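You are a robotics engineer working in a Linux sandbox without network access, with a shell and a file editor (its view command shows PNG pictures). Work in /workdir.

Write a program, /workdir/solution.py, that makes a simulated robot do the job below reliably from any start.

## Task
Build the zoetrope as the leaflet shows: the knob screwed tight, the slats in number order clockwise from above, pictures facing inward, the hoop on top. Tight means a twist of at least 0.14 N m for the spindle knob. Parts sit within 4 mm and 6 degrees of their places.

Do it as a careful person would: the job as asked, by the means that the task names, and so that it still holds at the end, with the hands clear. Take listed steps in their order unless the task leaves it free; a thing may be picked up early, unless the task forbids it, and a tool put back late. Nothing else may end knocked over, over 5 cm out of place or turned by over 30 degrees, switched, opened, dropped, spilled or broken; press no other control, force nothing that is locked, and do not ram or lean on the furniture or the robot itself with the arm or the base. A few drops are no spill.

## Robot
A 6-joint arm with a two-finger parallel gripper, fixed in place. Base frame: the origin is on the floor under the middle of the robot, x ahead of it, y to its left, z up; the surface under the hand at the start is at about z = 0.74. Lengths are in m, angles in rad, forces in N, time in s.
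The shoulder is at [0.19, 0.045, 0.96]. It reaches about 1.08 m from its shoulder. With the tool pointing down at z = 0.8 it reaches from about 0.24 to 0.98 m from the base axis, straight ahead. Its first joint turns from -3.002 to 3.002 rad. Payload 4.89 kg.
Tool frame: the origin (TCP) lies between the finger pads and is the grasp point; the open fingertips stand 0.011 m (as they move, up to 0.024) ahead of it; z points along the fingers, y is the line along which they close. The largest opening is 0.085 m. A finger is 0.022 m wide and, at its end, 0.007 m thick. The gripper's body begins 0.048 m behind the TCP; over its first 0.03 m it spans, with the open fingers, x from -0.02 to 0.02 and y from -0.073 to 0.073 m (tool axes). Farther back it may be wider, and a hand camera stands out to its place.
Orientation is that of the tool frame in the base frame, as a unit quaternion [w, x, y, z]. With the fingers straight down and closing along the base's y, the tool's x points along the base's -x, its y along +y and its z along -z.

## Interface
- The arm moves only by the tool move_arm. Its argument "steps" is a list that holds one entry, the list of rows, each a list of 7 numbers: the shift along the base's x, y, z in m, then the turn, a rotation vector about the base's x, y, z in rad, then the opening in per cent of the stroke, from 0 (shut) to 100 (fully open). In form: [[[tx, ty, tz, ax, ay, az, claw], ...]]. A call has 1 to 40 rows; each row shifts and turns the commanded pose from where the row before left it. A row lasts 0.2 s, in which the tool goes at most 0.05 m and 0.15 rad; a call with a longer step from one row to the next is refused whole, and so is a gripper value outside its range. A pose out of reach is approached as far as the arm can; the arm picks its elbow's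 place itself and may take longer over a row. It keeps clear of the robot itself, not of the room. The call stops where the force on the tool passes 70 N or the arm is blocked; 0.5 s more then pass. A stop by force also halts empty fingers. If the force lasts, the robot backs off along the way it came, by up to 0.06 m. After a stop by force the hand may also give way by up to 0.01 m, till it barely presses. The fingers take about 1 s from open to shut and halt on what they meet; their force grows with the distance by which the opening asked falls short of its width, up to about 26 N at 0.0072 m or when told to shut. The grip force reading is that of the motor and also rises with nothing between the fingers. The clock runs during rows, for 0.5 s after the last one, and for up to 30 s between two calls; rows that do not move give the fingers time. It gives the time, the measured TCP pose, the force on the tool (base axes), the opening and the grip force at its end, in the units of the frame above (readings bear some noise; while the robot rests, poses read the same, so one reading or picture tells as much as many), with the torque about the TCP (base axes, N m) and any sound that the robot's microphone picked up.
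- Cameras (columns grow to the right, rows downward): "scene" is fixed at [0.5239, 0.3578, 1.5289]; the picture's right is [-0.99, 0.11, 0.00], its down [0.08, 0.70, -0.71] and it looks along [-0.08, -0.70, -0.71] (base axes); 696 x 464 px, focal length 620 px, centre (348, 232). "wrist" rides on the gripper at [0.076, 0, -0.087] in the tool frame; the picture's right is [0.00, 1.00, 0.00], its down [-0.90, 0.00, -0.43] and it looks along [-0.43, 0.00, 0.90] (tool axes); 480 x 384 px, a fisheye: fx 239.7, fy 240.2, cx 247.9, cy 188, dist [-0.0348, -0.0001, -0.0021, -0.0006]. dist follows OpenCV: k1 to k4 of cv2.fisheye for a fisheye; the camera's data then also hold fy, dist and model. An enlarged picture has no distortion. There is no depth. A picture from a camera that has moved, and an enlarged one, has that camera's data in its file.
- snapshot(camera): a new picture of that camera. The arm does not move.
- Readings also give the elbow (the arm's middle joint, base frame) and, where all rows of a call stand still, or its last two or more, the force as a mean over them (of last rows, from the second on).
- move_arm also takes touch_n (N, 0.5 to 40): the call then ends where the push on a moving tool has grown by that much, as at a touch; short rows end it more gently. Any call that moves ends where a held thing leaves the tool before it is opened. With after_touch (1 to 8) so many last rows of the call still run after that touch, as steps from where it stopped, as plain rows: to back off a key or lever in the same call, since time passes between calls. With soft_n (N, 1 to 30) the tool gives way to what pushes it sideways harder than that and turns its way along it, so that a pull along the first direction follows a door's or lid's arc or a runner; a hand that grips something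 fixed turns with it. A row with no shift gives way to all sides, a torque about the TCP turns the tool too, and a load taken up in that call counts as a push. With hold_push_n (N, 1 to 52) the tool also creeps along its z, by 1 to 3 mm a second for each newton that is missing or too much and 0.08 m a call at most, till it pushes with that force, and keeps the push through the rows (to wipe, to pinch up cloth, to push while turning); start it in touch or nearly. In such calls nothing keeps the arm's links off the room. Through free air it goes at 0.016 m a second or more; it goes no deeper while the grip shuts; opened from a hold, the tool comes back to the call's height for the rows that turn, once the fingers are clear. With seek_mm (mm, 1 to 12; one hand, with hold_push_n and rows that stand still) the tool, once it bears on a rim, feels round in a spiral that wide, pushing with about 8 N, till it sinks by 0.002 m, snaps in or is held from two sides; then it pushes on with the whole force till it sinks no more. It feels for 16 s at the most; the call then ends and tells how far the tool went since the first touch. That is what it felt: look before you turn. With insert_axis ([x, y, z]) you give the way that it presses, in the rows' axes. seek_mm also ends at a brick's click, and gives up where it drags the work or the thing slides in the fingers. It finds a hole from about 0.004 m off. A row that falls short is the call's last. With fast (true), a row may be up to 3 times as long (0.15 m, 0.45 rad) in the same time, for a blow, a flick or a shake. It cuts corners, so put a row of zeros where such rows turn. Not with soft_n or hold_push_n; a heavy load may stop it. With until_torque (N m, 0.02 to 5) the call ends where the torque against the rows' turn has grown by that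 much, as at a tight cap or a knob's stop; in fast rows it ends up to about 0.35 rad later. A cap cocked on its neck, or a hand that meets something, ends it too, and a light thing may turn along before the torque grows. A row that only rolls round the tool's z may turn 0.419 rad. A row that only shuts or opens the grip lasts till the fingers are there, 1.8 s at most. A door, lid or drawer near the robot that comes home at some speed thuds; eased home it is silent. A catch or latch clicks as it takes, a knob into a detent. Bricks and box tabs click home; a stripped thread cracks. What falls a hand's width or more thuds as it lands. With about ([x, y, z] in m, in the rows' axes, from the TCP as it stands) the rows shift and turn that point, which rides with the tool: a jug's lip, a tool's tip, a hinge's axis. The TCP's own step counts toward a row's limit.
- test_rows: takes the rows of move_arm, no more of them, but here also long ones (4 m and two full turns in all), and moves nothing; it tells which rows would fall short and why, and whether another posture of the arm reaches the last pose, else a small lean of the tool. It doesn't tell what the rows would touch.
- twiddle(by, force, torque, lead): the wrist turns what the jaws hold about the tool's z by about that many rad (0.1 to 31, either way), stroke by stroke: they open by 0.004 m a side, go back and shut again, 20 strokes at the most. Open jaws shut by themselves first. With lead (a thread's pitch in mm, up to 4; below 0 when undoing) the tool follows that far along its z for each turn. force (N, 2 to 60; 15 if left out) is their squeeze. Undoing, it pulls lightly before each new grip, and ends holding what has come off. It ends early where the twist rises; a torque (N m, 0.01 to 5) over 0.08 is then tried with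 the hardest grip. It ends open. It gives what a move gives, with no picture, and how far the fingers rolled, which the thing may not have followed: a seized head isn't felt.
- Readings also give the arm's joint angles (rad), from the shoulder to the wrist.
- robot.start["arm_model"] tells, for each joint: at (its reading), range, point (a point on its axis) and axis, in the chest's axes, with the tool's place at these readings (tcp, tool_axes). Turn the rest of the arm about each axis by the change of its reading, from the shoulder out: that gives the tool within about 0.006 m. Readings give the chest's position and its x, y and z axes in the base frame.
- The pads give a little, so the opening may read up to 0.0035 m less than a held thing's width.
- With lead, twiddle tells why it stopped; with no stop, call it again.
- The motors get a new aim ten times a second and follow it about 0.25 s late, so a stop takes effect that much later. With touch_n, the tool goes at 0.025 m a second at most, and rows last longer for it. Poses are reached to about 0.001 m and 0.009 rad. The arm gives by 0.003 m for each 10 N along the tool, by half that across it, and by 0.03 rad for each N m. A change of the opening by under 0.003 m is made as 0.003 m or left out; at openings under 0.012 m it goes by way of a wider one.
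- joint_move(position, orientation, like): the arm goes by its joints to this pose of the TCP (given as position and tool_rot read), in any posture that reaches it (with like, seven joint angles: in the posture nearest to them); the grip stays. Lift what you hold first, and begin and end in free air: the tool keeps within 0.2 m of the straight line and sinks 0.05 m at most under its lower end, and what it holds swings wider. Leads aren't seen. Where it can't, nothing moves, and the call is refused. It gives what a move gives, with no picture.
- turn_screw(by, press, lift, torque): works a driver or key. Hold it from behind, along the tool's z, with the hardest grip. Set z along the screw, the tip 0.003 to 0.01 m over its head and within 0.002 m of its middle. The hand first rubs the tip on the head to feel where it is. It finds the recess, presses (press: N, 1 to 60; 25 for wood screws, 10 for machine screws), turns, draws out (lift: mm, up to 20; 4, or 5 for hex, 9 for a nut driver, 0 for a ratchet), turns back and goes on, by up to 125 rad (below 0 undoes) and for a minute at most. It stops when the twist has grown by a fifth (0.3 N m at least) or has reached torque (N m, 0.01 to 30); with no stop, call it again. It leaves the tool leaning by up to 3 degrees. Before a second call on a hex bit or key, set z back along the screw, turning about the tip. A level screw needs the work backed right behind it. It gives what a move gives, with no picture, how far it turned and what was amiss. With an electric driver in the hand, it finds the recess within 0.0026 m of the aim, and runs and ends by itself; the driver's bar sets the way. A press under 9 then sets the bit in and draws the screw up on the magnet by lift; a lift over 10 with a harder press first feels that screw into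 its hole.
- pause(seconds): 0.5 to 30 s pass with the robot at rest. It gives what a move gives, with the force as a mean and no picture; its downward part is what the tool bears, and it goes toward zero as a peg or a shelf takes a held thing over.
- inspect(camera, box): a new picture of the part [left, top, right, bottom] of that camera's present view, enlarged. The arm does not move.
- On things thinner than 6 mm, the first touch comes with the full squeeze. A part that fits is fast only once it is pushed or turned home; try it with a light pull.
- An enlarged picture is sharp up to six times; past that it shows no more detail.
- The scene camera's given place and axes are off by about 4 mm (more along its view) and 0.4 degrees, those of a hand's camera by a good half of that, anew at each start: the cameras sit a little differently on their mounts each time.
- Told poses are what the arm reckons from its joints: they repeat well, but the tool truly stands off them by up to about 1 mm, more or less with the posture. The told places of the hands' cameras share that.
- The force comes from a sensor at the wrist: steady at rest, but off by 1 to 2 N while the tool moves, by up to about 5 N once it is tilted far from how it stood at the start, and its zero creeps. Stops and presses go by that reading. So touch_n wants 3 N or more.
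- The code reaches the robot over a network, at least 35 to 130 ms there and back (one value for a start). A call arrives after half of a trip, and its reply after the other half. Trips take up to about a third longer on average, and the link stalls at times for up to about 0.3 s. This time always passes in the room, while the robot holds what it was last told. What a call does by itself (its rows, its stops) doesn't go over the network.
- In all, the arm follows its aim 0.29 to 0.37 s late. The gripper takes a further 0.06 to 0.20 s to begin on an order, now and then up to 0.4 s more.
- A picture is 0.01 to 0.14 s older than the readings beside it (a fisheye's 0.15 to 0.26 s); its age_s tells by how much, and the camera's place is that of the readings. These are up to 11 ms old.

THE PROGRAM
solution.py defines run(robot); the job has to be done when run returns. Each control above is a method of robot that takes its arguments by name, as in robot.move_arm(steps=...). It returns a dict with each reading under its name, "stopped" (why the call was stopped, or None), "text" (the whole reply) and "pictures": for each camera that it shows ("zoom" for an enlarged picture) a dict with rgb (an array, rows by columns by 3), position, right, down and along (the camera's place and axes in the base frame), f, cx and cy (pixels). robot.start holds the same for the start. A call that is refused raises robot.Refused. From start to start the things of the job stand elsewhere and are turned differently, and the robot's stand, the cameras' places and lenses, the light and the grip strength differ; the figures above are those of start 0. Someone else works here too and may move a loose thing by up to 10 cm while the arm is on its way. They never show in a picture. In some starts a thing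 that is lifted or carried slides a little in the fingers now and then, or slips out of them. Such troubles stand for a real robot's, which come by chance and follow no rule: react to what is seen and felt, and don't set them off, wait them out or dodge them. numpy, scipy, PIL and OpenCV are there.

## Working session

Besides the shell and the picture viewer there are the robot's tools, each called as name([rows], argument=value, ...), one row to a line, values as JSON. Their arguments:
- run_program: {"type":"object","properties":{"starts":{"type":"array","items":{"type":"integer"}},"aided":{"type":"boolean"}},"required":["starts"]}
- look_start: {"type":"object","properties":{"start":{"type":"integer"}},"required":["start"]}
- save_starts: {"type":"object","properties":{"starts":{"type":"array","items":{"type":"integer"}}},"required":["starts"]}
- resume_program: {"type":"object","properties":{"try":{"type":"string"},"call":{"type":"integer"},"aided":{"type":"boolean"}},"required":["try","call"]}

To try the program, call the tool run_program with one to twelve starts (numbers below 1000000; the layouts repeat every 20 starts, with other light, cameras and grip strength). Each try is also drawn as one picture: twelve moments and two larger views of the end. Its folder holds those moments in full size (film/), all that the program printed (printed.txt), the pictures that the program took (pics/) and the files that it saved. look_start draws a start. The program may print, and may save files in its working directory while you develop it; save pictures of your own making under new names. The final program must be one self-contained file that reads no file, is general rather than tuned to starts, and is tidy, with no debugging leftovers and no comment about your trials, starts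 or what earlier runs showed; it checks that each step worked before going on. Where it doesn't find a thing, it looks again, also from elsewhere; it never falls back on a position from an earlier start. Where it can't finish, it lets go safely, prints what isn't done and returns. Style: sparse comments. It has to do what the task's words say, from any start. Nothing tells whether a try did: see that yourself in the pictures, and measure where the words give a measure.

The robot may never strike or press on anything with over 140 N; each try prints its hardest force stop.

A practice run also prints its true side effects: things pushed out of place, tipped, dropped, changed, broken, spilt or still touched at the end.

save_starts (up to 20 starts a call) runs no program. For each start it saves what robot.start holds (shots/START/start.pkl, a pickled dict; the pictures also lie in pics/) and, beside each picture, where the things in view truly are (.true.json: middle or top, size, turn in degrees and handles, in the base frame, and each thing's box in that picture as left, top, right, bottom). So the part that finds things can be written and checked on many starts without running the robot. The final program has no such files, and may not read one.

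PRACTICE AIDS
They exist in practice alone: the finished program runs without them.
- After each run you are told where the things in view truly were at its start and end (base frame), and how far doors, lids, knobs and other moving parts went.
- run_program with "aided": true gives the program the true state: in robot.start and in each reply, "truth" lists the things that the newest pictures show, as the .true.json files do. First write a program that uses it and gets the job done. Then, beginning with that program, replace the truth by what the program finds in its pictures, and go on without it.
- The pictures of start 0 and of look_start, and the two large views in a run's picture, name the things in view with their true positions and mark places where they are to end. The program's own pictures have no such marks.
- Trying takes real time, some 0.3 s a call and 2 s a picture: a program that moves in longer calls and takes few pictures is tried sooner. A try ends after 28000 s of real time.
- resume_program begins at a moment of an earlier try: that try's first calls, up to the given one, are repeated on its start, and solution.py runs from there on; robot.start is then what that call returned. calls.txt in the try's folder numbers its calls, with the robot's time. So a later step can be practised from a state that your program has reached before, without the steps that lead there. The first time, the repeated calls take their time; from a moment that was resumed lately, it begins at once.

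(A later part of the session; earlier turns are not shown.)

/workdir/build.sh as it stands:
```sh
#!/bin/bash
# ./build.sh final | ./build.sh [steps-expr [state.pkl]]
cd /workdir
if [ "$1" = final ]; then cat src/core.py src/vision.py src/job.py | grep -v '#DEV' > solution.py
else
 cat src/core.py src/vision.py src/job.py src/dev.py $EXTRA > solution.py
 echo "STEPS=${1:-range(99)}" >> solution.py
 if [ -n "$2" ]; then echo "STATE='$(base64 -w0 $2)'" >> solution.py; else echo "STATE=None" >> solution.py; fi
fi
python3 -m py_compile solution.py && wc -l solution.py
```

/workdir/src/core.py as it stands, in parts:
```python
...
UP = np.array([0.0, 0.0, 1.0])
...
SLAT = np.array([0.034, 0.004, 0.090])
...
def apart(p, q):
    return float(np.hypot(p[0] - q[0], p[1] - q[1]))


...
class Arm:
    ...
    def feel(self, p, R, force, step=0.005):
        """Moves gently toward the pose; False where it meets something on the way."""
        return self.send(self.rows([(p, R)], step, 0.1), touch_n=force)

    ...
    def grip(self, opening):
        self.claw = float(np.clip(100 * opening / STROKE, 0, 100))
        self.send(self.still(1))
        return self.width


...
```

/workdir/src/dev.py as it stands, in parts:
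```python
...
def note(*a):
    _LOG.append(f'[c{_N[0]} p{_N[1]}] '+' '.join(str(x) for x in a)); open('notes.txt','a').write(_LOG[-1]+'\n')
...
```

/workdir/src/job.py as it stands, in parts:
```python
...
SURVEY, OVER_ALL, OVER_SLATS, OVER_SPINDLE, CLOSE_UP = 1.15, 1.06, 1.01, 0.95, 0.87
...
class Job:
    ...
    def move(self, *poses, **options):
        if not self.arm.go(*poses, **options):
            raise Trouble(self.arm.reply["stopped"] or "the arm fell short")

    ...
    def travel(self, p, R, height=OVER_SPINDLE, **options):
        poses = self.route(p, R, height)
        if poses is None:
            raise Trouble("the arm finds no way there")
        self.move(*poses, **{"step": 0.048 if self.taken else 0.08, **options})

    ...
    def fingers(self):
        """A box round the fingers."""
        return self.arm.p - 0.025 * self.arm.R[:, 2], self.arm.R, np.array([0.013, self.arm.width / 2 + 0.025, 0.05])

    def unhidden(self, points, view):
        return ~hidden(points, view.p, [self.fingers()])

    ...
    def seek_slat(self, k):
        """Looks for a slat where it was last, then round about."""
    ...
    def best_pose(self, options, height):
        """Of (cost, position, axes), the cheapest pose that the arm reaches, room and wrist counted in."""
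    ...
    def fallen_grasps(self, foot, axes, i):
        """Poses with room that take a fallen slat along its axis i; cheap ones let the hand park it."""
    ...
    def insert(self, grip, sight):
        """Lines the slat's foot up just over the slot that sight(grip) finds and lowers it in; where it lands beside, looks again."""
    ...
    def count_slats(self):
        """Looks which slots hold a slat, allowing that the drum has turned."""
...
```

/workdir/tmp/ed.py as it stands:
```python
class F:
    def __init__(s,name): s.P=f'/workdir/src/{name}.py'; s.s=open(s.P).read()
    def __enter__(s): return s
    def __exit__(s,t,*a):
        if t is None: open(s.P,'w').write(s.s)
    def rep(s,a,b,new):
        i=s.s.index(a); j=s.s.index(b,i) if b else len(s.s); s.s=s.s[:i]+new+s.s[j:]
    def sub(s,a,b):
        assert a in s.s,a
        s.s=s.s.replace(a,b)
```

View /workdir/tmp/a.png

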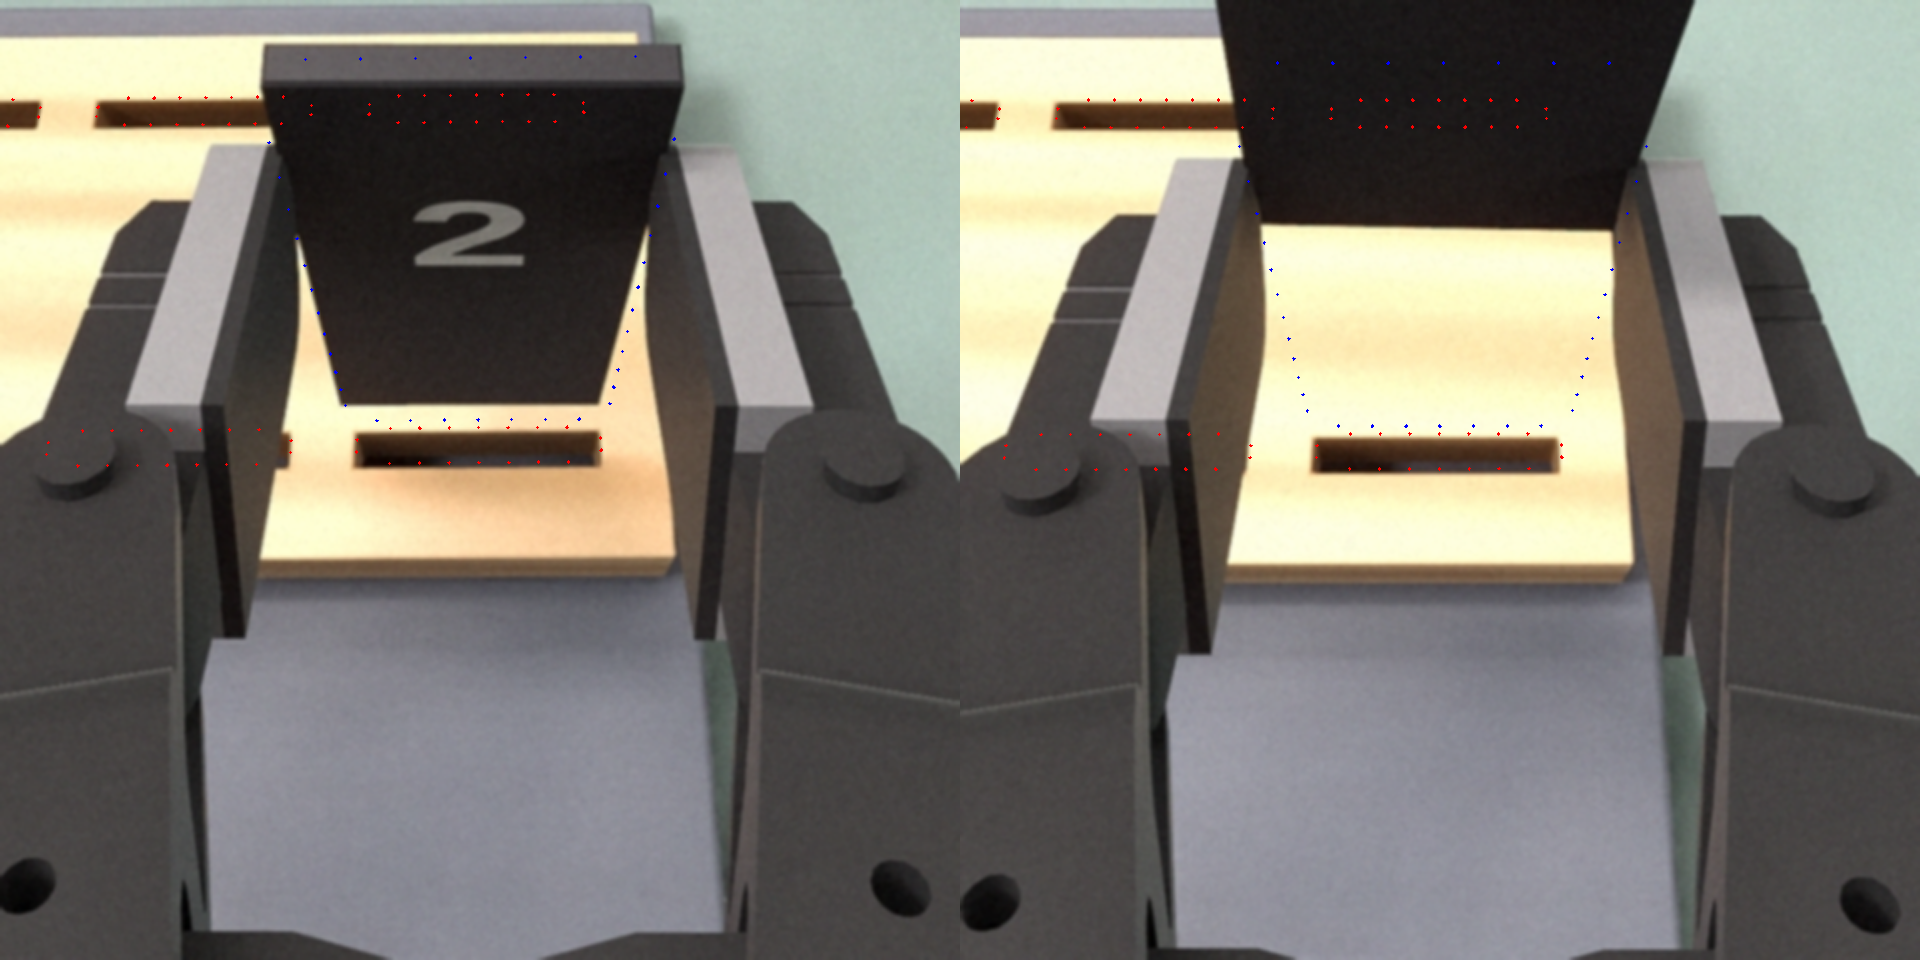

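```bash
cd /workdir && sed -n '391,402p;448,460p' runs/025_start43/calls.txt | cut -c1-220; ls runs/025_start43/film; grep -v '] pic' runs/022_start43/notes.txt | cut -c1-120 | grep -n "loose\|grip\|pose" | head -20
```

```text
391 442.9 s test_rows
392 443.0 s test_rows
393 443.1 s test_rows
394 443.1 s test_rows
395 445.8 s move_arm
396 448.1 s move_arm
397 449.4 s move_arm
398 450.7 s move_arm
399 450.8 s test_rows
400 450.9 s test_rows
401 450.9 s test_rows
402 450.9 s test_rows
448 493.9 s test_rows
449 494.0 s test_rows
450 494.0 s test_rows
451 494.1 s test_rows
452 496.6 s move_arm
453 498.9 s move_arm
454 500.2 s move_arm
455 501.5 s move_arm
456 501.5 s test_rows
457 501.6 s test_rows
458 501.6 s test_rows
459 501.7 s test_rows
460 501.7 s test_rows
00_432s.png
01_456s.png
02_456s.png
03_482s.png
04_482s.png
05_508s.png
06_508s.png
07_541s.png
08_541s.png
09_570s.png
10_570s.png
11_570s.png
4:[c9 p3] loose [ 0.2696 -0.6875  0.8064] [0.01  0.424 0.906] 0.12
5:[c18 p6] loose [ 0.1678 -0.6465  0.7503] [ 0.007 -1.     0.02 ] 0.87
6:[c19 p6] pose -0.07 lean -0.7 crowd 0.0 [ 0.142 -0.621  0.773]
7:[c29 p8] loose [ 0.1679 -0.6465  0.7503] [ 0.011 -1.     0.02 ] 0.87
8:[c30 p8] pose 0.0 lean 0.6 crowd 0.0 [ 0.175 -0.653  0.778]
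16:[c41 p10] loose [ 0.1852 -0.6287  0.7495] [ 0.017 -1.     0.018] 0.71
17:[c42 p10] pose -0.07 lean -0.7 crowd 0.0 [ 0.16  -0.603  0.773]
18:[c52 p12] loose [ 0.1845 -0.6292  0.7523] [-0.019 -0.999 -0.049] 0.72
19:[c53 p12] pose 0.03 lean 0.6 crowd 0.0 [ 0.193 -0.633  0.78 ]
```

View /workdir/runs/025_start43/film.png

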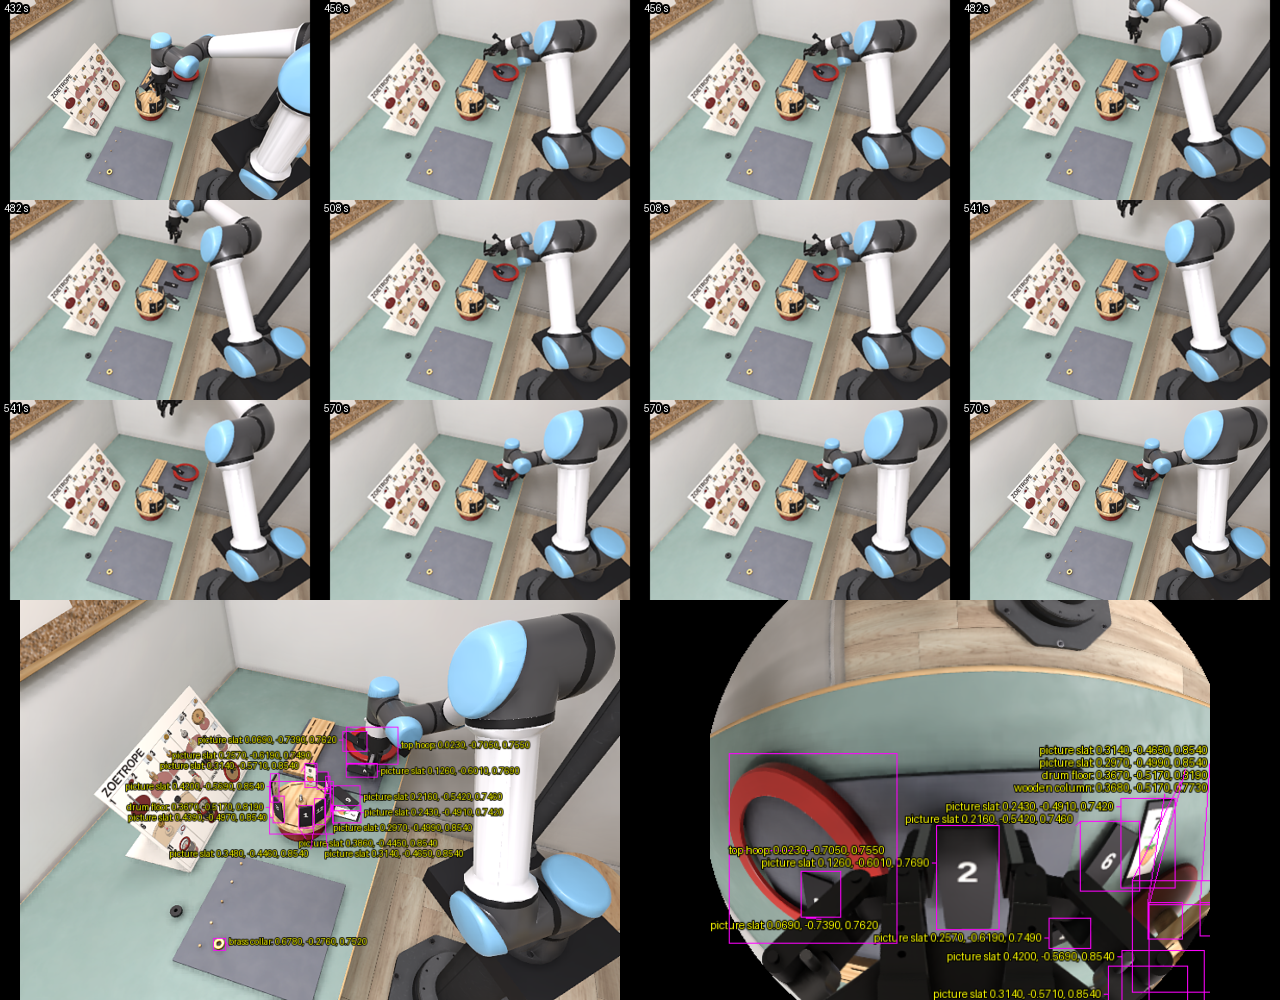

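```bash
cd /workdir && cat > src/x.py <<'E'

def _exp(self):
    arm=self.arm; self.count_slats(); k=1
    foot,axes=self.seek_slat(k)
    def tr(tag,snap=True):
        T=(self.robot.snapshot(camera='wrist') if snap else arm.reply).get('truth') or []
        T=[t for t in T if 'slat' in str(t.get('name',''))+str(t.get('label',''))] or T
        t=min(T,key=lambda t:apart(t['middle'],_exp.c)) if T else None
        if t: _exp.c=np.array(t['middle'])
        note(tag,t and (t['middle'],t.get('turn',t.get('turned'))),np.round(arm.p,4),np.round(arm.force,1),np.round(arm.width,4),arm.reply['finger_force'])
        return t
    _exp.c=foot+.045*axes[:,2]
    p,R=self.best_pose(list(self.fallen_grasps(foot,axes,0)),OVER_SPINDLE); c0=None
    for dz,claw in ((0,0),(0,0),(0.0015,0),(0,0.031),(-0.001,0),(0,0)):
        t=tr('start %s %s'%(dz,claw)); 
        if c0 is None: c0=_exp.c; note(t)
        q=p+(_exp.c-c0)*[1,1,0]+dz*UP
        self.travel(q-0.035*R[:,2],R,0,opening=0.041); 
        arm.feel(q,R,5); tr('down')
        arm.grip(claw); tr('shut')
        self.move((q+0.02*UP,R),step=0.007); tr('lifted')
        arm.feel(q,R,4); arm.grip(0.041); self.move((q+0.03*UP,R),step=.01)
Job.complete_slats=_exp
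E
EXTRA=src/x.py ./build.sh '[21]' tmp/s43.pkl
```

```text
1743 solution.py
```

resume_program(try="020_start43", call=373, aided=true)

```text
start 43: the program crashed; ended at 442 s after 20 calls; force stops 0; side effects: none; picture: runs/026_start43/film.png
truly, at the start (base frame, m): wooden column middle [0.549, -0.418, 0.763], turned -37.0 degrees; brass collar middle [0.678, -0.276, 0.752], turned 135.0 degrees; ball bearing middle [0.695, -0.341, 0.752], turned 174.0 degrees; drum floor middle [0.512, -0.278, 0.762], turned -133.0 degrees; brass collar middle [0.273, -0.45, 0.744], turned -80.0 degrees; picture slat middle [0.25, -0.791, 0.793], turned -135.0 degrees; picture slat middle [0.243, -0.721, 0.793], turned -135.0 degrees; picture slat middle [0.187, -0.855, 0.793], turned -135.0 degrees; picture slat middle [0.116, -0.848, 0.793], turned -135.0 degrees; picture slat middle [0.18, -0.784, 0.793], turned -135.0 degrees; picture slat middle [0.219, -0.823, 0.793], turned -135.0 degrees; picture slat middle [0.275, -0.689, 0.793], turned -135.0 degrees; picture slat middle [0.282, -0.76, 0.793], turned -135.0 degrees; picture slat middle [0.148, -0.816, 0.793], turned -135.0 degrees; picture slat middle [0.155, -0.887, 0.793], turned -135.0 degrees; picture slat middle [0.212, -0.753, 0.793], turned -135.0 degrees
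truly, at the end (base frame, m): brass collar middle [0.678, -0.276, 0.752], turned 135.0 degrees; drum floor middle [0.367, -0.517, 0.819], turned 46.0 degrees; picture slat middle [0.386, -0.445, 0.854], turned -14.0 degrees; picture slat middle [0.168, -0.646, 0.75], turned -136.0 degrees; picture slat middle [0.439, -0.497, 0.854], turned -74.0 degrees; picture slat middle [0.257, -0.619, 0.749], turned 149.0 degrees; picture slat middle [0.42, -0.569, 0.854], turned -134.0 degrees; picture slat middle [0.216, -0.542, 0.746], turned -163.0 degrees; picture slat middle [0.243, -0.491, 0.742], turned 46.0 degrees; picture slat middle [0.314, -0.571, 0.854], turned 136.0 degrees; picture slat middle [0.069, -0.739, 0.762], turned -146.0 degrees; picture slat middle [0.297, -0.499, 0.854], turned 76.0 degrees; picture slat middle [0.314, -0.465, 0.854], turned 46.0 degrees; picture slat middle [0.348, -0.446, 0.854], turned 16.0 degrees; top hoop middle [0.023, -0.705, 0.755], turned 97.0 degrees; spindle knob middle [0.748, -0.396, 0.747], turned -130.0 degrees
Traceback (most recent call last):
  File "solution.py", line 1697, in run
    try: _run(robot)
         ~~~~^^^^^^^
  File "solution.py", line 1677, in run
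    step()
    ~~~~^^
  File "solution.py", line 1716, in g
    pickle.dump(d,open(f'state{i}.pkl','wb')); f()
                                               ~^^
  File "solution.py", line 1733, in _exp
    t=tr('start %s %s'%(dz,claw));
  File "solution.py", line 1726, in tr
    t=min(T,key=lambda t:apart(t['middle'],_exp.c)) if T else None
      ~~~^^^^^^^^^^^^^^^^^^^^^^^^^^^^^^^^^^^^^^^^^^
  File "solution.py", line 1726, in <lambda>
    t=min(T,key=lambda t:apart(t['middle'],_exp.c)) if T else None
                               ~^^^^^^^^^^
KeyError: 'middle'
```

```bash
cd /workdir && grep -v '] pic' runs/026_start43/notes.txt | cut -c1-200
```

```text
[c0 p0] == the full round of slats 432
[c3 p1] slots [-0.27  0.47 -0.24  0.68  0.73 -0.22  0.61  0.08 -0.3  -0.32 -0.24  0.6 ]
[c3 p1] count [1 0 1 0 0 1 0 1 1 1 1 0] -0.004
[c9 p3] loose [ 0.168  -0.6463  0.7501] [ 0.014 -1.     0.017] 0.88
[c19 p3] pose -0.52 lean -0.57 crowd 0.0 [ 0.145 -0.623  0.772]
```

```bash
cd /workdir && python3 -c "
import json,glob
t=json.load(open(glob.glob('shots/3/pics/*scene*.true.json')[0])); print(str(t)[:600])
import pickle; d=pickle.load(open('runs/020_start43/log.pkl','rb')); print(str(d[0]['truth'])[:700])"
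```

```text
{'time_s': 0.0, 'things': [{'name': 'wooden column', 'centre': [0.549, -0.418, 0.763], 'size': [0.032, 0.032, 0.03], 'yaw': -37.0, 'tilt': 0, 'foot_top_z': [0.748, 0.778], 'box': [310, 139, 323, 156]}, {'name': 'brass collar', 'centre': [0.678, -0.276, 0.752], 'size': [0.024, 0.024, 0.008], 'yaw': 135.0, 'tilt': 0, 'foot_top_z': [0.748, 0.756], 'box': [273, 105, 282, 113]}, {'name': 'ball bearing', 'centre': [0.695, -0.341, 0.752], 'size': [0.028, 0.028, 0.009], 'yaw': 174.0, 'tilt': 0, 'foot_top_z': [0.748, 0.757], 'box': [296, 103, 307, 112]}, {'name': 'drum floor', 'centre': [0.512, -0.278,
[{'name': 'wooden column', 'centre': [0.368, -0.517, 0.773], 'size': [0.032, 0.032, 0.03], 'yaw': -56.0, 'tilt': 0, 'foot_top_z': [0.758, 0.788]}, {'name': 'brass collar', 'centre': [0.678, -0.276, 0.752], 'size': [0.024, 0.024, 0.008], 'yaw': 135.0, 'tilt': 0, 'foot_top_z': [0.748, 0.756]}, {'name': 'ball bearing', 'centre': [0.368, -0.516, 0.8], 'size': [0.028, 0.028, 0.009], 'yaw': 139.0, 'tilt': 0, 'foot_top_z': [0.796, 0.805]}, {'name': 'drum floor', 'centre': [0.367, -0.516, 0.819], 'size': [0.174, 0.174, 0.029], 'yaw': -135.0, 'tilt': 0, 'foot_top_z': [0.805, 0.834]}, {'name': 'brass collar', 'centre': [0.367, -0.516, 0.792], 'size': [0.024, 0.024, 0.008], 'yaw': -62.0, 'tilt': 0, 'fo
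```

```bash
cd /workdir && sed -i "s/t\['middle'\]/t['centre']/g; s/t.get('turn',t.get('turned'))/t['yaw'],t['tilt']/" src/x.py && EXTRA=src/x.py ./build.sh '[21]' tmp/s43.pkl
```

```text
1743 solution.py
```

resume_program(try="020_start43", call=373, aided=true)

```text
start 43: the program ran to its end; ended at 509 s after 92 calls; force stops 0; side effects: none; picture: runs/027_start43/film.png
truly, at the start (base frame, m): wooden column middle [0.549, -0.418, 0.763], turned -37.0 degrees; brass collar middle [0.678, -0.276, 0.752], turned 135.0 degrees; ball bearing middle [0.695, -0.341, 0.752], turned 174.0 degrees; drum floor middle [0.512, -0.278, 0.762], turned -133.0 degrees; brass collar middle [0.273, -0.45, 0.744], turned -80.0 degrees; picture slat middle [0.25, -0.791, 0.793], turned -135.0 degrees; picture slat middle [0.243, -0.721, 0.793], turned -135.0 degrees; picture slat middle [0.187, -0.855, 0.793], turned -135.0 degrees; picture slat middle [0.116, -0.848, 0.793], turned -135.0 degrees; picture slat middle [0.18, -0.784, 0.793], turned -135.0 degrees; picture slat middle [0.219, -0.823, 0.793], turned -135.0 degrees; picture slat middle [0.275, -0.689, 0.793], turned -135.0 degrees; picture slat middle [0.282, -0.76, 0.793], turned -135.0 degrees; picture slat middle [0.148, -0.816, 0.793], turned -135.0 degrees; picture slat middle [0.155, -0.887, 0.793], turned -135.0 degrees; picture slat middle [0.212, -0.753, 0.793], turned -135.0 degrees
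truly, at the end (base frame, m): wooden column middle [0.368, -0.517, 0.773], turned -56.0 degrees; brass collar middle [0.678, -0.276, 0.752], turned 135.0 degrees; drum floor middle [0.367, -0.517, 0.819], turned 46.0 degrees; brass collar middle [0.368, -0.517, 0.792], turned -58.0 degrees; picture slat middle [0.386, -0.445, 0.854], turned -14.0 degrees; picture slat middle [0.169, -0.646, 0.75], turned -136.0 degrees; picture slat middle [0.439, -0.497, 0.854], turned -74.0 degrees; picture slat middle [0.257, -0.619, 0.749], turned 149.0 degrees; picture slat middle [0.42, -0.569, 0.854], turned -134.0 degrees; picture slat middle [0.216, -0.542, 0.746], turned -163.0 degrees; picture slat middle [0.243, -0.491, 0.742], turned 46.0 degrees; picture slat middle [0.314, -0.571, 0.854], turned 136.0 degrees; picture slat middle [0.069, -0.739, 0.762], turned -146.0 degrees; picture slat middle [0.297, -0.499, 0.854], turned 76.0 degrees; picture slat middle [0.314, -0.465, 0.854], turned 46.0 degrees; picture slat middle [0.348, -0.446, 0.854], turned 16.0 degrees
The zoetrope is built.
```

```bash
cd /workdir && grep -v '] pic' runs/027_start43/notes.txt | cut -c1-150 | tail -n +6
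```

```text
[c20 p4] start 0 0 ([0.168, -0.646, 0.75], -136.0, 90) [ 0.1343 -0.6665  0.9509] [0.9 0.8 0.8] 0.0452 0.0
[c20 p4] {'name': 'picture slat', 'centre': [0.168, -0.646, 0.75], 'size': [0.034, 0.004, 0.09], 'yaw': -136.0, 'tilt': 90, 'foot_top_z': [0.748, 0.75
[c24 p5] down ([0.168, -0.646, 0.75], -136.0, 90) [ 0.145  -0.6226  0.7731] [ 1.2 -0.5  1.9] 0.0413 0.0
[c26 p6] shut ([0.168, -0.646, 0.75], -136.0, 90) [ 0.145  -0.6226  0.7731] [ 1.4 -0.5  1.8] 0.0339 25.4
[c28 p7] lifted ([0.168, -0.646, 0.77], -136.0, 90) [ 0.145  -0.6226  0.7935] [ 1.7 -0.5  1.4] 0.0339 25.2
[c32 p8] start 0 0 ([0.168, -0.646, 0.75], -136.0, 90) [ 0.145  -0.6224  0.8028] [ 1.6 -0.9  1.4] 0.041 0.1
[c36 p9] down ([0.168, -0.646, 0.75], -136.0, 90) [ 0.146  -0.6226  0.7732] [ 1.8 -0.1  1.8] 0.041 0.1
[c38 p10] shut ([0.169, -0.646, 0.75], -136.0, 90) [ 0.146  -0.6226  0.7732] [ 1.6 -0.3  1.8] 0.0339 25.2
[c40 p11] lifted ([0.169, -0.646, 0.77], -136.0, 90) [ 0.146  -0.6227  0.7931] [ 1.  -0.6  0.7] 0.0339 24.7
[c44 p12] start 0.0015 0 ([0.169, -0.646, 0.75], -136.0, 90) [ 0.1459 -0.6225  0.8029] [ 1.4 -0.6  1.3] 0.041 0.1
[c48 p13] down ([0.169, -0.646, 0.75], -136.0, 90) [ 0.1471 -0.6227  0.7751] [ 1.8 -0.5  2.1] 0.041 0.1
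[c50 p14] shut ([0.169, -0.646, 0.75], -137.0, 90) [ 0.147  -0.6222  0.7743] [ 1.7 -0.2  2.2] 0.0339 24.7
[c52 p15] lifted ([0.169, -0.646, 0.771], -137.0, 90) [ 0.1469 -0.6224  0.7951] [ 1.1 -0.5  1.1] 0.0339 24.6
[c56 p16] start 0 0.031 ([0.169, -0.646, 0.75], -137.0, 90) [ 0.1469 -0.6224  0.8044] [ 1.6 -0.4  1.2] 0.041 0.2
[c58 p16] ASTRAY [ 2.  -0.1  1.3] {}
[c61 p17] down ([0.169, -0.646, 0.75], -137.0, 90) [ 0.1451 -0.6225  0.7724] [ 1.5 -0.8  1.4] 0.041 0.0
[c63 p18] shut ([0.169, -0.646, 0.75], -136.0, 90) [ 0.1455 -0.6226  0.7729] [ 1.  -0.7  3.7] 0.0339 18.4
[c65 p19] lifted ([0.169, -0.646, 0.769], -136.0, 90) [ 0.1455 -0.6224  0.792 ] [ 1.6 -0.7  1.1] 0.0339 18.8
[c69 p20] start -0.001 0 ([0.169, -0.646, 0.75], -136.0, 90) [ 0.1454 -0.6223  0.8016] [ 1.  -0.9  1.2] 0.0413 0.0
[c73 p21] down ([0.169, -0.646, 0.75], -136.0, 90) [ 0.1453 -0.6226  0.772 ] [ 1.1 -0.7  1.9] 0.0413 0.0
[c75 p22] shut ([0.169, -0.646, 0.75], -136.0, 90) [ 0.1451 -0.6225  0.773 ] [ 1.  -0.3  3.6] 0.0339 24.7
[c77 p23] lifted ([0.169, -0.645, 0.768], -136.0, 90) [ 0.1457 -0.6214  0.791 ] [ 1.4 -0.3  1.2] 0.0339 24.8
[c81 p24] start 0 0 ([0.169, -0.646, 0.75], -136.0, 90) [ 0.1462 -0.6227  0.8013] [ 1.5 -0.9  1.2] 0.041 0.0
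[c85 p25] down ([0.169, -0.646, 0.75], -136.0, 90) [ 0.1462 -0.6227  0.772 ] [ 1.  -0.3  2.8] 0.041 0.0
[c87 p26] shut ([0.169, -0.646, 0.75], -136.0, 90) [ 0.1461 -0.6227  0.773 ] [ 1.2 -0.   3.8] 0.0339 24.9
[c89 p27] lifted ([0.169, -0.646, 0.769], -136.0, 90) [ 0.1461 -0.6226  0.7921] [ 1.1 -0.1  1.1] 0.0339 24.8
```

```bash
cd /workdir && cat > tmp/e.py <<'E'
import sys; sys.path.insert(0,'/workdir/tmp')
from ed import F
with F('job') as f:
    f.rep("    def fingers(self):","    def unhidden(",'''    def fingers(self):
        """A box round each finger."""
        arm = self.arm
        return [(arm.p + arm.R @ [0, s * (arm.width / 2 + 0.012), -0.025], arm.R, np.array([0.013, 0.0135, 0.05])) for s in (1, -1)]

''')
    f.sub("[self.fingers()]","self.fingers()")
    f.sub("self.fingers()])","*self.fingers()])")
    f.sub("0.02])), self.fingers()]","0.02])), *self.fingers()]")
    f.sub("(SLAT[1 - i] / 2 + 0.001) * under","(SLAT[1 - i] / 2 + 0.0005) * under")
E
python3 tmp/e.py; grep -n "fingers()" src/job.py | cut -c1-170; echo LIMIT=260 > src/x.py; EXTRA=src/x.py ./build.sh '[21,22]' tmp/s43.pkl
```

```text
426:        return ~hidden(points, view.p, self.fingers())
594:        centre, facing, found = fit_free_places(view, *self.rack, self.free_places(), boxes + [slat_box(foot, axes), *self.fingers()])
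717:            boxes += [slat_box(foot, axes), (self.drum + 0.018 * UP, np.eye(3), np.array([0.017, 0.017, 0.02])), *self.fingers()]
1722 solution.py
```

resume_program(try="020_start43", call=373, aided=true)

```text
start 43: the program ran to its end; ended at 693 s after 260 calls; force stops 0; side effects: none; picture: runs/028_start43/film.png
truly, at the start (base frame, m): wooden column middle [0.549, -0.418, 0.763], turned -37.0 degrees; brass collar middle [0.678, -0.276, 0.752], turned 135.0 degrees; ball bearing middle [0.695, -0.341, 0.752], turned 174.0 degrees; drum floor middle [0.512, -0.278, 0.762], turned -133.0 degrees; brass collar middle [0.273, -0.45, 0.744], turned -80.0 degrees; picture slat middle [0.25, -0.791, 0.793], turned -135.0 degrees; picture slat middle [0.243, -0.721, 0.793], turned -135.0 degrees; picture slat middle [0.187, -0.855, 0.793], turned -135.0 degrees; picture slat middle [0.116, -0.848, 0.793], turned -135.0 degrees; picture slat middle [0.18, -0.784, 0.793], turned -135.0 degrees; picture slat middle [0.219, -0.823, 0.793], turned -135.0 degrees; picture slat middle [0.275, -0.689, 0.793], turned -135.0 degrees; picture slat middle [0.282, -0.76, 0.793], turned -135.0 degrees; picture slat middle [0.148, -0.816, 0.793], turned -135.0 degrees; picture slat middle [0.155, -0.887, 0.793], turned -135.0 degrees; picture slat middle [0.212, -0.753, 0.793], turned -135.0 degrees
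truly, at the end (base frame, m): brass collar middle [0.678, -0.276, 0.752], turned 135.0 degrees; drum floor middle [0.367, -0.517, 0.819], turned 46.0 degrees; picture slat middle [0.386, -0.445, 0.854], turned -14.0 degrees; picture slat middle [0.42, -0.463, 0.854], turned -44.0 degrees; picture slat middle [0.439, -0.497, 0.854], turned -74.0 degrees; picture slat middle [0.44, -0.534, 0.854], turned -104.0 degrees; picture slat middle [0.421, -0.568, 0.854], turned -134.0 degrees; picture slat middle [0.388, -0.588, 0.854], turned -164.0 degrees; picture slat middle [0.243, -0.491, 0.742], turned 45.0 degrees; picture slat middle [0.315, -0.571, 0.854], turned 136.0 degrees; picture slat middle [0.065, -0.743, 0.762], turned -145.0 degrees; picture slat middle [0.297, -0.5, 0.854], turned 76.0 degrees; picture slat middle [0.314, -0.466, 0.854], turned 46.0 degrees; picture slat middle [0.347, -0.446, 0.854], turned 16.0 degrees; top hoop middle [0.019, -0.71, 0.755], turned 98.0 degrees; spindle knob middle [0.748, -0.396, 0.747], turned -130.0 degrees
limit
```

```bash
cd /workdir; grep -v '] pic' runs/028_start43/notes.txt | cut -c1-130 | tail -n +4
```

```text
[c9 p3] loose [ 0.168  -0.6464  0.75  ] [ 0.012 -1.     0.015] 0.88
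[c19 p3] pose -0.52 lean -0.57 crowd 0.0 [ 0.145 -0.623  0.773]
[c24 p3] grip 0.0339 [ 0.9 -0.1  0.6] [ 1.2 -0.3  1.7]
[c35 p3] pose 0.23 lean 1.0 crowd 0.0 [ 0.1   -0.832  0.826]
[c39 p4] place 0 [-3.7 -0.7  0.8 -7.  38.2  0.4] 0.76 [-0.3  0.8  0.4] -0.001 1.0
[c43 p4] insert [ 0.43 -0.03 15.32] [0.51 0.24 1.13] [ 1.7 -1.1  2.2]
[c52 p4] grip 0.0039 [ 0.9 -0.2 -0.3] [0.1 0.6 0.9]
[c54 p4] lean 0 0
[c57 p5] held [ -0.42  -0.34   0.26  -1.6  -11.94] 1.0
[c57 p5] slot [-0.04  0.04] [-0.001  0.002] 1.0
[c57 p5] drum [ 1.08 -0.23 -0.11] -0.006
[c64 p5] insert [ 0.71 -0.04 14.51] [0.5  0.03 0.91] [0.3 0.9 1.3]
[c67 p6] stands [ 0.95 -2.42 -2.97] 0.71
[c73 p8] loose [ 0.2564 -0.6193  0.75  ] [-0.002 -0.986 -0.166] 0.54
[c74 p8] pose 2.29 lean -0.36 crowd 0.0 [ 0.272 -0.593  0.768]
[c76 p8] ASTRAY [ 1.9  1.  -0. ] {'fast': True}
[c79 p8] grip 0.0339 [-0.2 -0.8 -0.2] [1.  1.4 0.5]
[c82 p8] pose -0.71 lean -0.52 crowd 0.0 [ 0.488 -0.266  0.774]
[c93 p10] loose [ 0.5115 -0.2797  0.7496] [-0.025 -1.    -0.012] 0.79
[c102 p10] pose -0.58 lean -0.57 crowd 0.0 [ 0.482 -0.264  0.773]
[c107 p10] grip 0.0339 [ 0.  -0.8  0. ] [ 1.4 -0.4  1.7]
[c118 p10] pose 0.23 lean 1.0 crowd 0.0 [ 0.1   -0.831  0.826]
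[c122 p11] place 0 [-0.4 -0.8  0.7 -3.1  7.9 -8.9] 0.92 [ 0.2 -0.1  0.3] 0.001 1.0
[c129 p11] insert [ 0.87 -0.23 15.1 ] [0.86 0.03 1.96] [ 2.2 -1.   2. ]
[c138 p11] grip 0.0039 [-1.   0.5 -0.3] [1.2 0.5 1. ]
[c140 p11] lean 0 3
[c143 p12] held [ 0.91  0.56  0.32 -4.21  4.18] 1.0
[c143 p12] slot [ 0.01 -0.01] [-0.002 -0.   ] 0.93
[c143 p12] drum [0.   0.1  0.04] -0.001
[c147 p12] insert [-0.19  0.19 15.06] [-0.12 -0.04  2.06] [0.8 0.9 0.9]
[c149 p12] ASTRAY [-1.7  1.6  0.5] {}
[c151 p13] stands [ 1.01 -0.16 -0.4 ] 0.71
[c157 p15] loose [ 0.2149 -0.5426  0.7461] [ 0.102 -0.994 -0.037] 0.59
[c164 p15] pose -0.57 lean -0.51 crowd 0.0 [ 0.203 -0.513  0.767]
[c169 p15] grip 0.0168 [-1.3 -1.4  7.4] [-0.2 -0.4 11.3]
[c170 p15] ASTRAY [-1.  -1.3 11.7] {}
[c171 p15] ASTRAY [  1.4   1.  -11.3] {}
[c178 p17] loose [ 0.2182 -0.5417  0.7473] [-0.064 -0.997  0.036] 0.51
[c179 p17] pose 0.03 lean 0.6 crowd 0.0 [ 0.203 -0.55   0.775]
[c182 p17] drag [-1.8 -2.9 -1.5] [1.5 2.  1.3] [-0.9   0.43  0.  ]
[c183 p17] dragged [-46.1  17.9  -9.7] [3.4 2.5 2.5]
[c184 p17] ASTRAY [ 0.6 -0.3 -8.3] {}
[c191 p19] loose [ 0.1905 -0.5159  0.7838] [0.004 0.672 0.74 ] 0.15
[c200 p22] loose [ 0.2159 -0.5401  0.7418] [ 0.016 -1.     0.012] 0.83
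[c209 p22] pose -0.57 lean -0.47 crowd 0.0 [ 0.203 -0.512  0.765]
[c214 p22] grip 0.0339 [-0.   0.1  0.2] [ 1.2 -0.3  1.6]
[c228 p22] pose 0.24 lean 1.1 crowd 0.0 [ 0.1   -0.832  0.824]
[c234 p23] place 0 [-3.   0.4  0.2  7.9 37.7 10.3] 0.76 [-2.5 -1.9  0.2] 0.01 0.95
[c237 p23] insert [-0.46  0.09 14.5 ] [-0.56  0.21  0.89] [ 2.5 -0.7  1.3]
[c246 p23] grip 0.0039 [ 0.2 -0.  -0.9] [0.8 0.7 1.1]
[c248 p23] lean 0 0
[c251 p24] held [ -0.44  -0.31   0.51  -1.24 -12.55] 1.0
[c251 p24] slot [ 0.04 -0.02] [ 0.    -0.001] 1.0
[c251 p24] drum [ 0.01 -0.27  0.22] 0.008
[c254 p24] insert [ 0.46  0.18 13.97] [0.13 0.04 1.17] [1.2 0.5 1.1]
[c258 p25] stands [ 1.07 -0.5  -3.33] 0.75
```

```bash
cd /workdir; sed -n '629,634p' runs/028_start43/calls.txt; echo LIMIT=330 > src/x.py; EXTRA=src/x.py ./build.sh '[21,22]' tmp/s43.pkl
```

```text
629 688.3 s move_arm
630 690.0 s move_arm
631 690.0 s inspect
632 690.1 s test_rows
633 693.4 s move_arm
1722 solution.py
```

resume_program(try="028_start43", call=631, aided=true)

```text
start 43: the program ran to its end; ended at 856 s after 192 calls; force stops 0; side effects: none; picture: runs/029_start43/film.png
truly, at the start (base frame, m): wooden column middle [0.549, -0.418, 0.763], turned -37.0 degrees; brass collar middle [0.678, -0.276, 0.752], turned 135.0 degrees; ball bearing middle [0.695, -0.341, 0.752], turned 174.0 degrees; drum floor middle [0.512, -0.278, 0.762], turned -133.0 degrees; brass collar middle [0.273, -0.45, 0.744], turned -80.0 degrees; picture slat middle [0.25, -0.791, 0.793], turned -135.0 degrees; picture slat middle [0.243, -0.721, 0.793], turned -135.0 degrees; picture slat middle [0.187, -0.855, 0.793], turned -135.0 degrees; picture slat middle [0.116, -0.848, 0.793], turned -135.0 degrees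; picture slat middle [0.18, -0.784, 0.793], turned -135.0 degrees; picture slat middle [0.219, -0.823, 0.793], turned -135.0 degrees; picture slat middle [0.275, -0.689, 0.793], turned -135.0 degrees; picture slat middle [0.282, -0.76, 0.793], turned -135.0 degrees; picture slat middle [0.148, -0.816, 0.793], turned -135.0 degrees; picture slat middle [0.155, -0.887, 0.793], turned -135.0 degrees; picture slat middle [0.212, -0.753, 0.793], turned -135.0 degrees
truly, at the end (base frame, m): brass collar middle [0.678, -0.276, 0.752], turned 135.0 degrees; drum floor middle [0.367, -0.517, 0.819], turned 46.0 degrees; picture slat middle [0.386, -0.445, 0.854], turned -14.0 degrees; picture slat middle [0.419, -0.464, 0.854], turned -44.0 degrees; picture slat middle [0.439, -0.497, 0.854], turned -74.0 degrees; picture slat middle [0.439, -0.534, 0.854], turned -104.0 degrees; picture slat middle [0.421, -0.569, 0.854], turned -134.0 degrees; picture slat middle [0.388, -0.588, 0.854], turned -164.0 degrees; picture slat middle [0.35, -0.587, 0.854], turned 166.0 degrees; picture slat middle [0.315, -0.571, 0.854], turned 136.0 degrees; picture slat middle [0.296, -0.537, 0.854], turned 106.0 degrees; picture slat middle [0.297, -0.5, 0.854], turned 76.0 degrees; picture slat middle [0.314, -0.466, 0.854], turned 46.0 degrees; picture slat middle [0.347, -0.446, 0.854], turned 16.0 degrees; top hoop middle [0.368, -0.519, 0.898], turned 128.0 degrees; spindle knob middle [0.748, -0.396, 0.747], turned -130.0 degrees
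The zoetrope is built.
```

```bash
cd /workdir; grep -v '] pic' runs/029_start43/notes.txt | cut -c1-130 | tail -n +2
```

```text
[c3 p1] slots [-0.24 -0.15 -0.15 -0.25  0.72 -0.32  0.6   0.13 -0.23 -0.31 -0.26 -0.24]
[c3 p1] count [1 1 1 1 0 1 0 1 1 1 1 1] -0.004
[c9 p3] loose [ 0.2427 -0.491   0.7427] [-0.011  1.     0.017] 0.8
[c17 p3] pose -0.53 lean -0.47 crowd 0.0 [ 0.221 -0.47   0.765]
[c22 p3] grip 0.0339 [ 0.7 -0.2  0. ] [ 1.6 -0.1  2.1]
[c36 p3] pose 0.24 lean 1.1 crowd 0.0 [ 0.1   -0.832  0.823]
[c42 p4] place 0 [-3.5 -0.   0.9 10.9 38.2 12.3] 0.74 [-2.8 -0.7 -0.1] 0.015 0.95
[c46 p4] insert [ 0.38 -0.17 14.88] [ 0.52 -0.17  1.68] [ 2.5 -1.5  1.3]
[c55 p4] grip 0.0039 [ 0.7 -0.  -0.2] [0.4 0.3 0.5]
[c57 p4] lean 0 0
[c60 p5] held [-0.8  -0.31  0.53 -0.18 -7.56] 1.0
[c60 p5] slot [ 0.1  -0.02] [-0.    -0.001] 0.67
[c60 p5] drum [ 0.2  -0.61  0.22] -0.0
[c64 p5] insert [ 0.03 -0.22 15.31] [-0.21 -0.07  1.31] [1.  0.6 0.4]
[c67 p6] stands [ 1.42  2.52 -3.4 ] 0.96
[c73 p8] loose [ 0.0647 -0.7431  0.7605] [ 0.082 -0.969 -0.234] 0.55
[c98 p8] pose 2.09 lean 0.09 crowd 0.0 [ 0.042 -0.713  0.776]
[c100 p8] ASTRAY [1.6 0.9 0.9] {'fast': True}
[c103 p8] grip 0.0339 [ 0.7 -0.7  0.2] [1.  0.7 0.5]
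[c105 p8] pose -0.98 lean 0.33 crowd 0.0 [ 0.484 -0.263  0.774]
[c116 p10] loose [ 0.512  -0.2799  0.7493] [-0.03  -1.    -0.006] 0.82
[c125 p10] pose -0.59 lean -0.57 crowd 0.0 [ 0.483 -0.263  0.773]
[c130 p10] grip 0.0339 [ 0.5 -1.   0.3] [1.8 0.3 1.3]
[c141 p10] pose 0.23 lean 1.0 crowd 0.0 [ 0.098 -0.835  0.825]
[c145 p11] place 0 [ -3.9  -0.9   0.9 -17.9  35.9 -12.6] 0.79 [-0.2  0.7  0.1] 0.005 1.0
[c148 p11] insert [-0.17 -0.1  14.55] [-0.24  0.12  1.75] [ 1.8 -0.6  1.4]
[c157 p11] grip 0.0039 [ 0.6 -0.7  0. ] [0.8 1.1 0.4]
[c159 p11] lean 0 0
[c162 p12] held [ -0.42  -0.28   0.34  -0.71 -14.36] 1.0
[c162 p12] slot [ 0.03 -0.12] [-0.002 -0.001] 1.0
[c162 p12] drum [0.21 0.04 0.05] -0.001
[c166 p12] insert [ 0.21 -0.29 14.73] [ 0.36 -0.13  1.43] [1.4 1.3 1. ]
[c169 p13] stands [-0.33 -0.05 -0.64] 0.88
[c169 p13] == the hoop 830
[c172 p14] hoop [ 0.0183 -0.7097  0.7619] [-0.009 -0.001  1.   ] 1.0
[c173 p14] pose -4.6 lean 0.0 crowd 0.0 [-0.048 -0.671  0.773]
[c177 p14] grip 0.0207 [ 0.6 -1.2 -0.4] [1.5 1.  0.6]
[c182 p15] in hand [0.2 0.9 1.5] [ 0.017 -0.     0.   ] 0.74
[c184 p15] hoop down [ 0.4 -1.4  0.2] [ 1.2  0.7 -0.7]
[c192 p17] hoop on [ 1.  -1.7 -0.8] [-0.003  0.009  1.   ] 0.83
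```

```bash
cd /workdir; for r in 017_start1 018_start44 018_start42 018_start55 019_start42 020_start41 020_start43 020_start49; do echo $r $(grep -h "\] seat\|SEAT" runs/$r/notes.txt | sed 's/.*\] seat//; s/  */ /g'); done; grep -v '] pic' runs/020_start49/notes.txt | head -48 | cut -c1-150
```

```text
017_start1 [-1. -0.2 0.4] 0.65 [ 0. -0.4 0.1] 0.8 [-0.7 -0.4 -0.5] 0.76 [-0.8 -0.2 -1.1] 0.8 [-0.3 -0.2 -0.8] 0.67
018_start44 [-0.5 1.1 0.3] 0.66 [-0.6 0.5 -0.2] 0.76 [ 0.4 -0. -0. ] 0.76 [0.6 0.1 0.3] 0.78
018_start42 [-0.9 0.3 0.2] 0.63 [-1.6 -0.6 0.3] 0.79 [-2. -0.9 -0.6] 0.79 [-1.5 -0.3 -0.1] 0.76
018_start55 [-0. 0.2 -0.1] 0.64 [-0.4 0.2 0.2] 0.78 [ 0.1 -0.5 -0.1] 0.79 [-0.3 0.4 0.1] 0.78
019_start42
020_start41 [-0.3 0.1 0.2] 0.64 [-1. -0.4 -0.5] 0.76 [-0.7 -0.5 -1. ] 0.76
020_start43 [-0.2 -0.4 0.4] 0.65 [-1.1 -0.4 -0.2] 0.83 [-0.4 0.4 -0.4] 0.79
020_start49 [-1.1 0.5 -1. ] 0.66 [-2. 1.2 -1.7] 0.79 [ -0.1 -2.2 -10.5] 0.24 [-0.9 2.4 -2.4] 0.3
[c0 p0] == finding the parts 0
[c13 p5] spots [([0.522, -0.448], [0, 8, 29, 44]), ([0.5, -0.442], [1, 9, 39, 38]), ([0.198, -0.37], [26, 2, 99, 99])] 61
[c13 p5] spots [([0.198, -0.37], [26, 2, 99, 99]), ([0.506, -0.439], [1, 12, 32, 50]), ([0.614, -0.409], [19, 8, 1, 25])] 211
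[c13 p5] spots [([0.198, -0.37], [26, 2, 99, 99]), ([0.497, -0.446], [1, 12, 38, 55]), ([0.613, -0.406], [21, 8, 1, 28]), ([0.581, -0.33], [20, 7, 0, 
[c13 p5] spots [([0.198, -0.37], [26, 2, 99, 99]), ([0.613, -0.406], [21, 8, 1, 28]), ([0.581, -0.33], [20, 7, 0, 10]), ([0.623, -0.248], [5, 2, 21, 4
[c16 p6] drum [array([ 0.4386, -0.2385,  0.7679]), array([-0.0031,  0.0011,  1.    ]), np.float64(0.33791564550633774)] 0.9768518518518519
[c27 p11] tip - rim [-0.5   0.75]
[c27 p11] fix [-0.0013 -0.001   0.0045  0.0008  0.0002 -0.0027] [ 0.2617 -0.4811  0.7457] [ 0.4388 -0.2398  0.7633] 1.0
[c27 p11] == the column 25
[c32 p13] examine [0.41 0.24 0.22 0.27] [ 0.4991 -0.4453  0.7625] [0.   0.35 0.94]
[c33 p13] grasp 0.03 yaw -1.58 lean -0.35 crowd 0.0
[c37 p13] grip 0.0308 [-0.3 -0.4  0. ] [0.1 0.5 1.3]
[c42 p14] in hand [ 5.2 -1.   0. ] [-0.045  0.004  0.001] 0.19
[c44 p14] lower [-0.2 -0.4 86.7] [-0.2 -0.2  0.9]
[c45 p14] STOPPED move_arm stopped in row 5: it sank and bears again, or is held from two sides; the commanded pose is now the measured one
[c45 p14] seek [-0.2 -6.  68.6] [-0.  -0.5  6.8] stopped in row 5: it sank and bears again, or is held from two sides; the commanded pose is now the m
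[c46 p14] lower [-0.2 -6.  68.5] [ 0.3 -0.3  0.7]
[c47 p14] STOPPED move_arm stopped in row 5: it sank and bears again, or is held from two sides; the commanded pose is now the measured one
[c47 p14] seek [-1.  -4.8 68.3] [0.8 1.5 8.1] stopped in row 5: it sank and bears again, or is held from two sides; the commanded pose is now the meas
[c48 p14] lower [-0.9 -4.8 68.4] [0.7 0.7 0.7]
[c49 p14] STOPPED move_arm stopped in row 5: it sank and bears again, or is held from two sides; the commanded pose is now the measured one
[c49 p14] seek [-0.5 -4.4 67.9] [0.4 1.4 7.6] stopped in row 5: it sank and bears again, or is held from two sides; the commanded pose is now the meas
[c54 p14] == the column 78
[c59 p16] examine [0.81 0.21 0.25 0.3 ] [ 0.499  -0.4408  0.7614] [-0.  0.  1.]
[c60 p16] grasp 0.0 yaw -1.05 lean 0.0 crowd 0.0
[c64 p16] grip 0.0308 [ 0.4 -0.5  0.3] [0.5 0.1 0.9]
[c69 p17] in hand [ 1.4 -0.3 -0. ] [ 0.002 -0.004 -0.   ] 0.67
[c71 p17] lower [-0.3  0.1 84.4] [0.2 0.9 0.5]
[c72 p17] seek [-1.1  1.9  5.2] [0.1 0.8 1.8] None
[c76 p18] seat [-1.1  0.5 -1. ] 0.66
[c76 p18] == the lower collar 113
[c81 p20] examine [0.18 0.85 0.37 0.38] [ 0.1953 -0.3704  0.7439] [0.02 0.   1.  ]
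[c82 p20] grasp 0.0 yaw -1.57 lean 0.0 crowd 0.0
[c86 p20] grip 0.0231 [ 0.4  0.8 -0.2] [0.3 0.5 0.4]
[c91 p21] in hand [ 0.6 -0.3  0. ] [ 0.003 -0.005  0.   ] 0.85
[c93 p21] lower [-0.3  1.1 53.3] [ 0.2  0.1 -0.1]
[c94 p21] STOPPED move_arm stopped in row 5: it sank and bears again, or is held from two sides; the commanded pose is now the measured one
[c94 p21] seek [-2.4  2.2 -0.2] [0.3 0.7 5. ] stopped in row 5: it sank and bears again, or is held from two sides; the commanded pose is now the meas
[c98 p22] seat [-2.   1.2 -1.7] 0.79
[c98 p22] == the bearing 152
[c103 p24] examine [0.25 0.25 0.4  0.8 ] [ 0.5811 -0.3306  0.755 ] [-0.02  0.01  1.  ]
[c108 p26] examine [0.22 0.3  0.99 0.44] [ 0.6142 -0.4085  0.7438] [0.   0.01 1.  ]
[c109 p26] grasp 0.03 yaw -1.75 lean 0.0 crowd 0.0
[c113 p26] grip 0.0281 [ 0.2 -0.9  0.5] [0.  0.4 0.9]
[c118 p27] in hand [ 0.8 -0.4 -0. ] [-0.002  0.013  0.   ] 0.7
[c120 p27] lower [-0.4 -0.8 62.9] [-0.3  0.1  1. ]
[c121 p27] STOPPED move_arm stopped in row 5: it sank and bears again, or is held from two sides; the commanded pose is now the measured one
[c121 p27] seek [-2.7  3.3 -0.2] [-0.3  0.9  3.8] stopped in row 5: it sank and bears again, or is held from two sides; the commanded pose is now the grep: runs/019_start42/notes.txt: No such file or directory
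```

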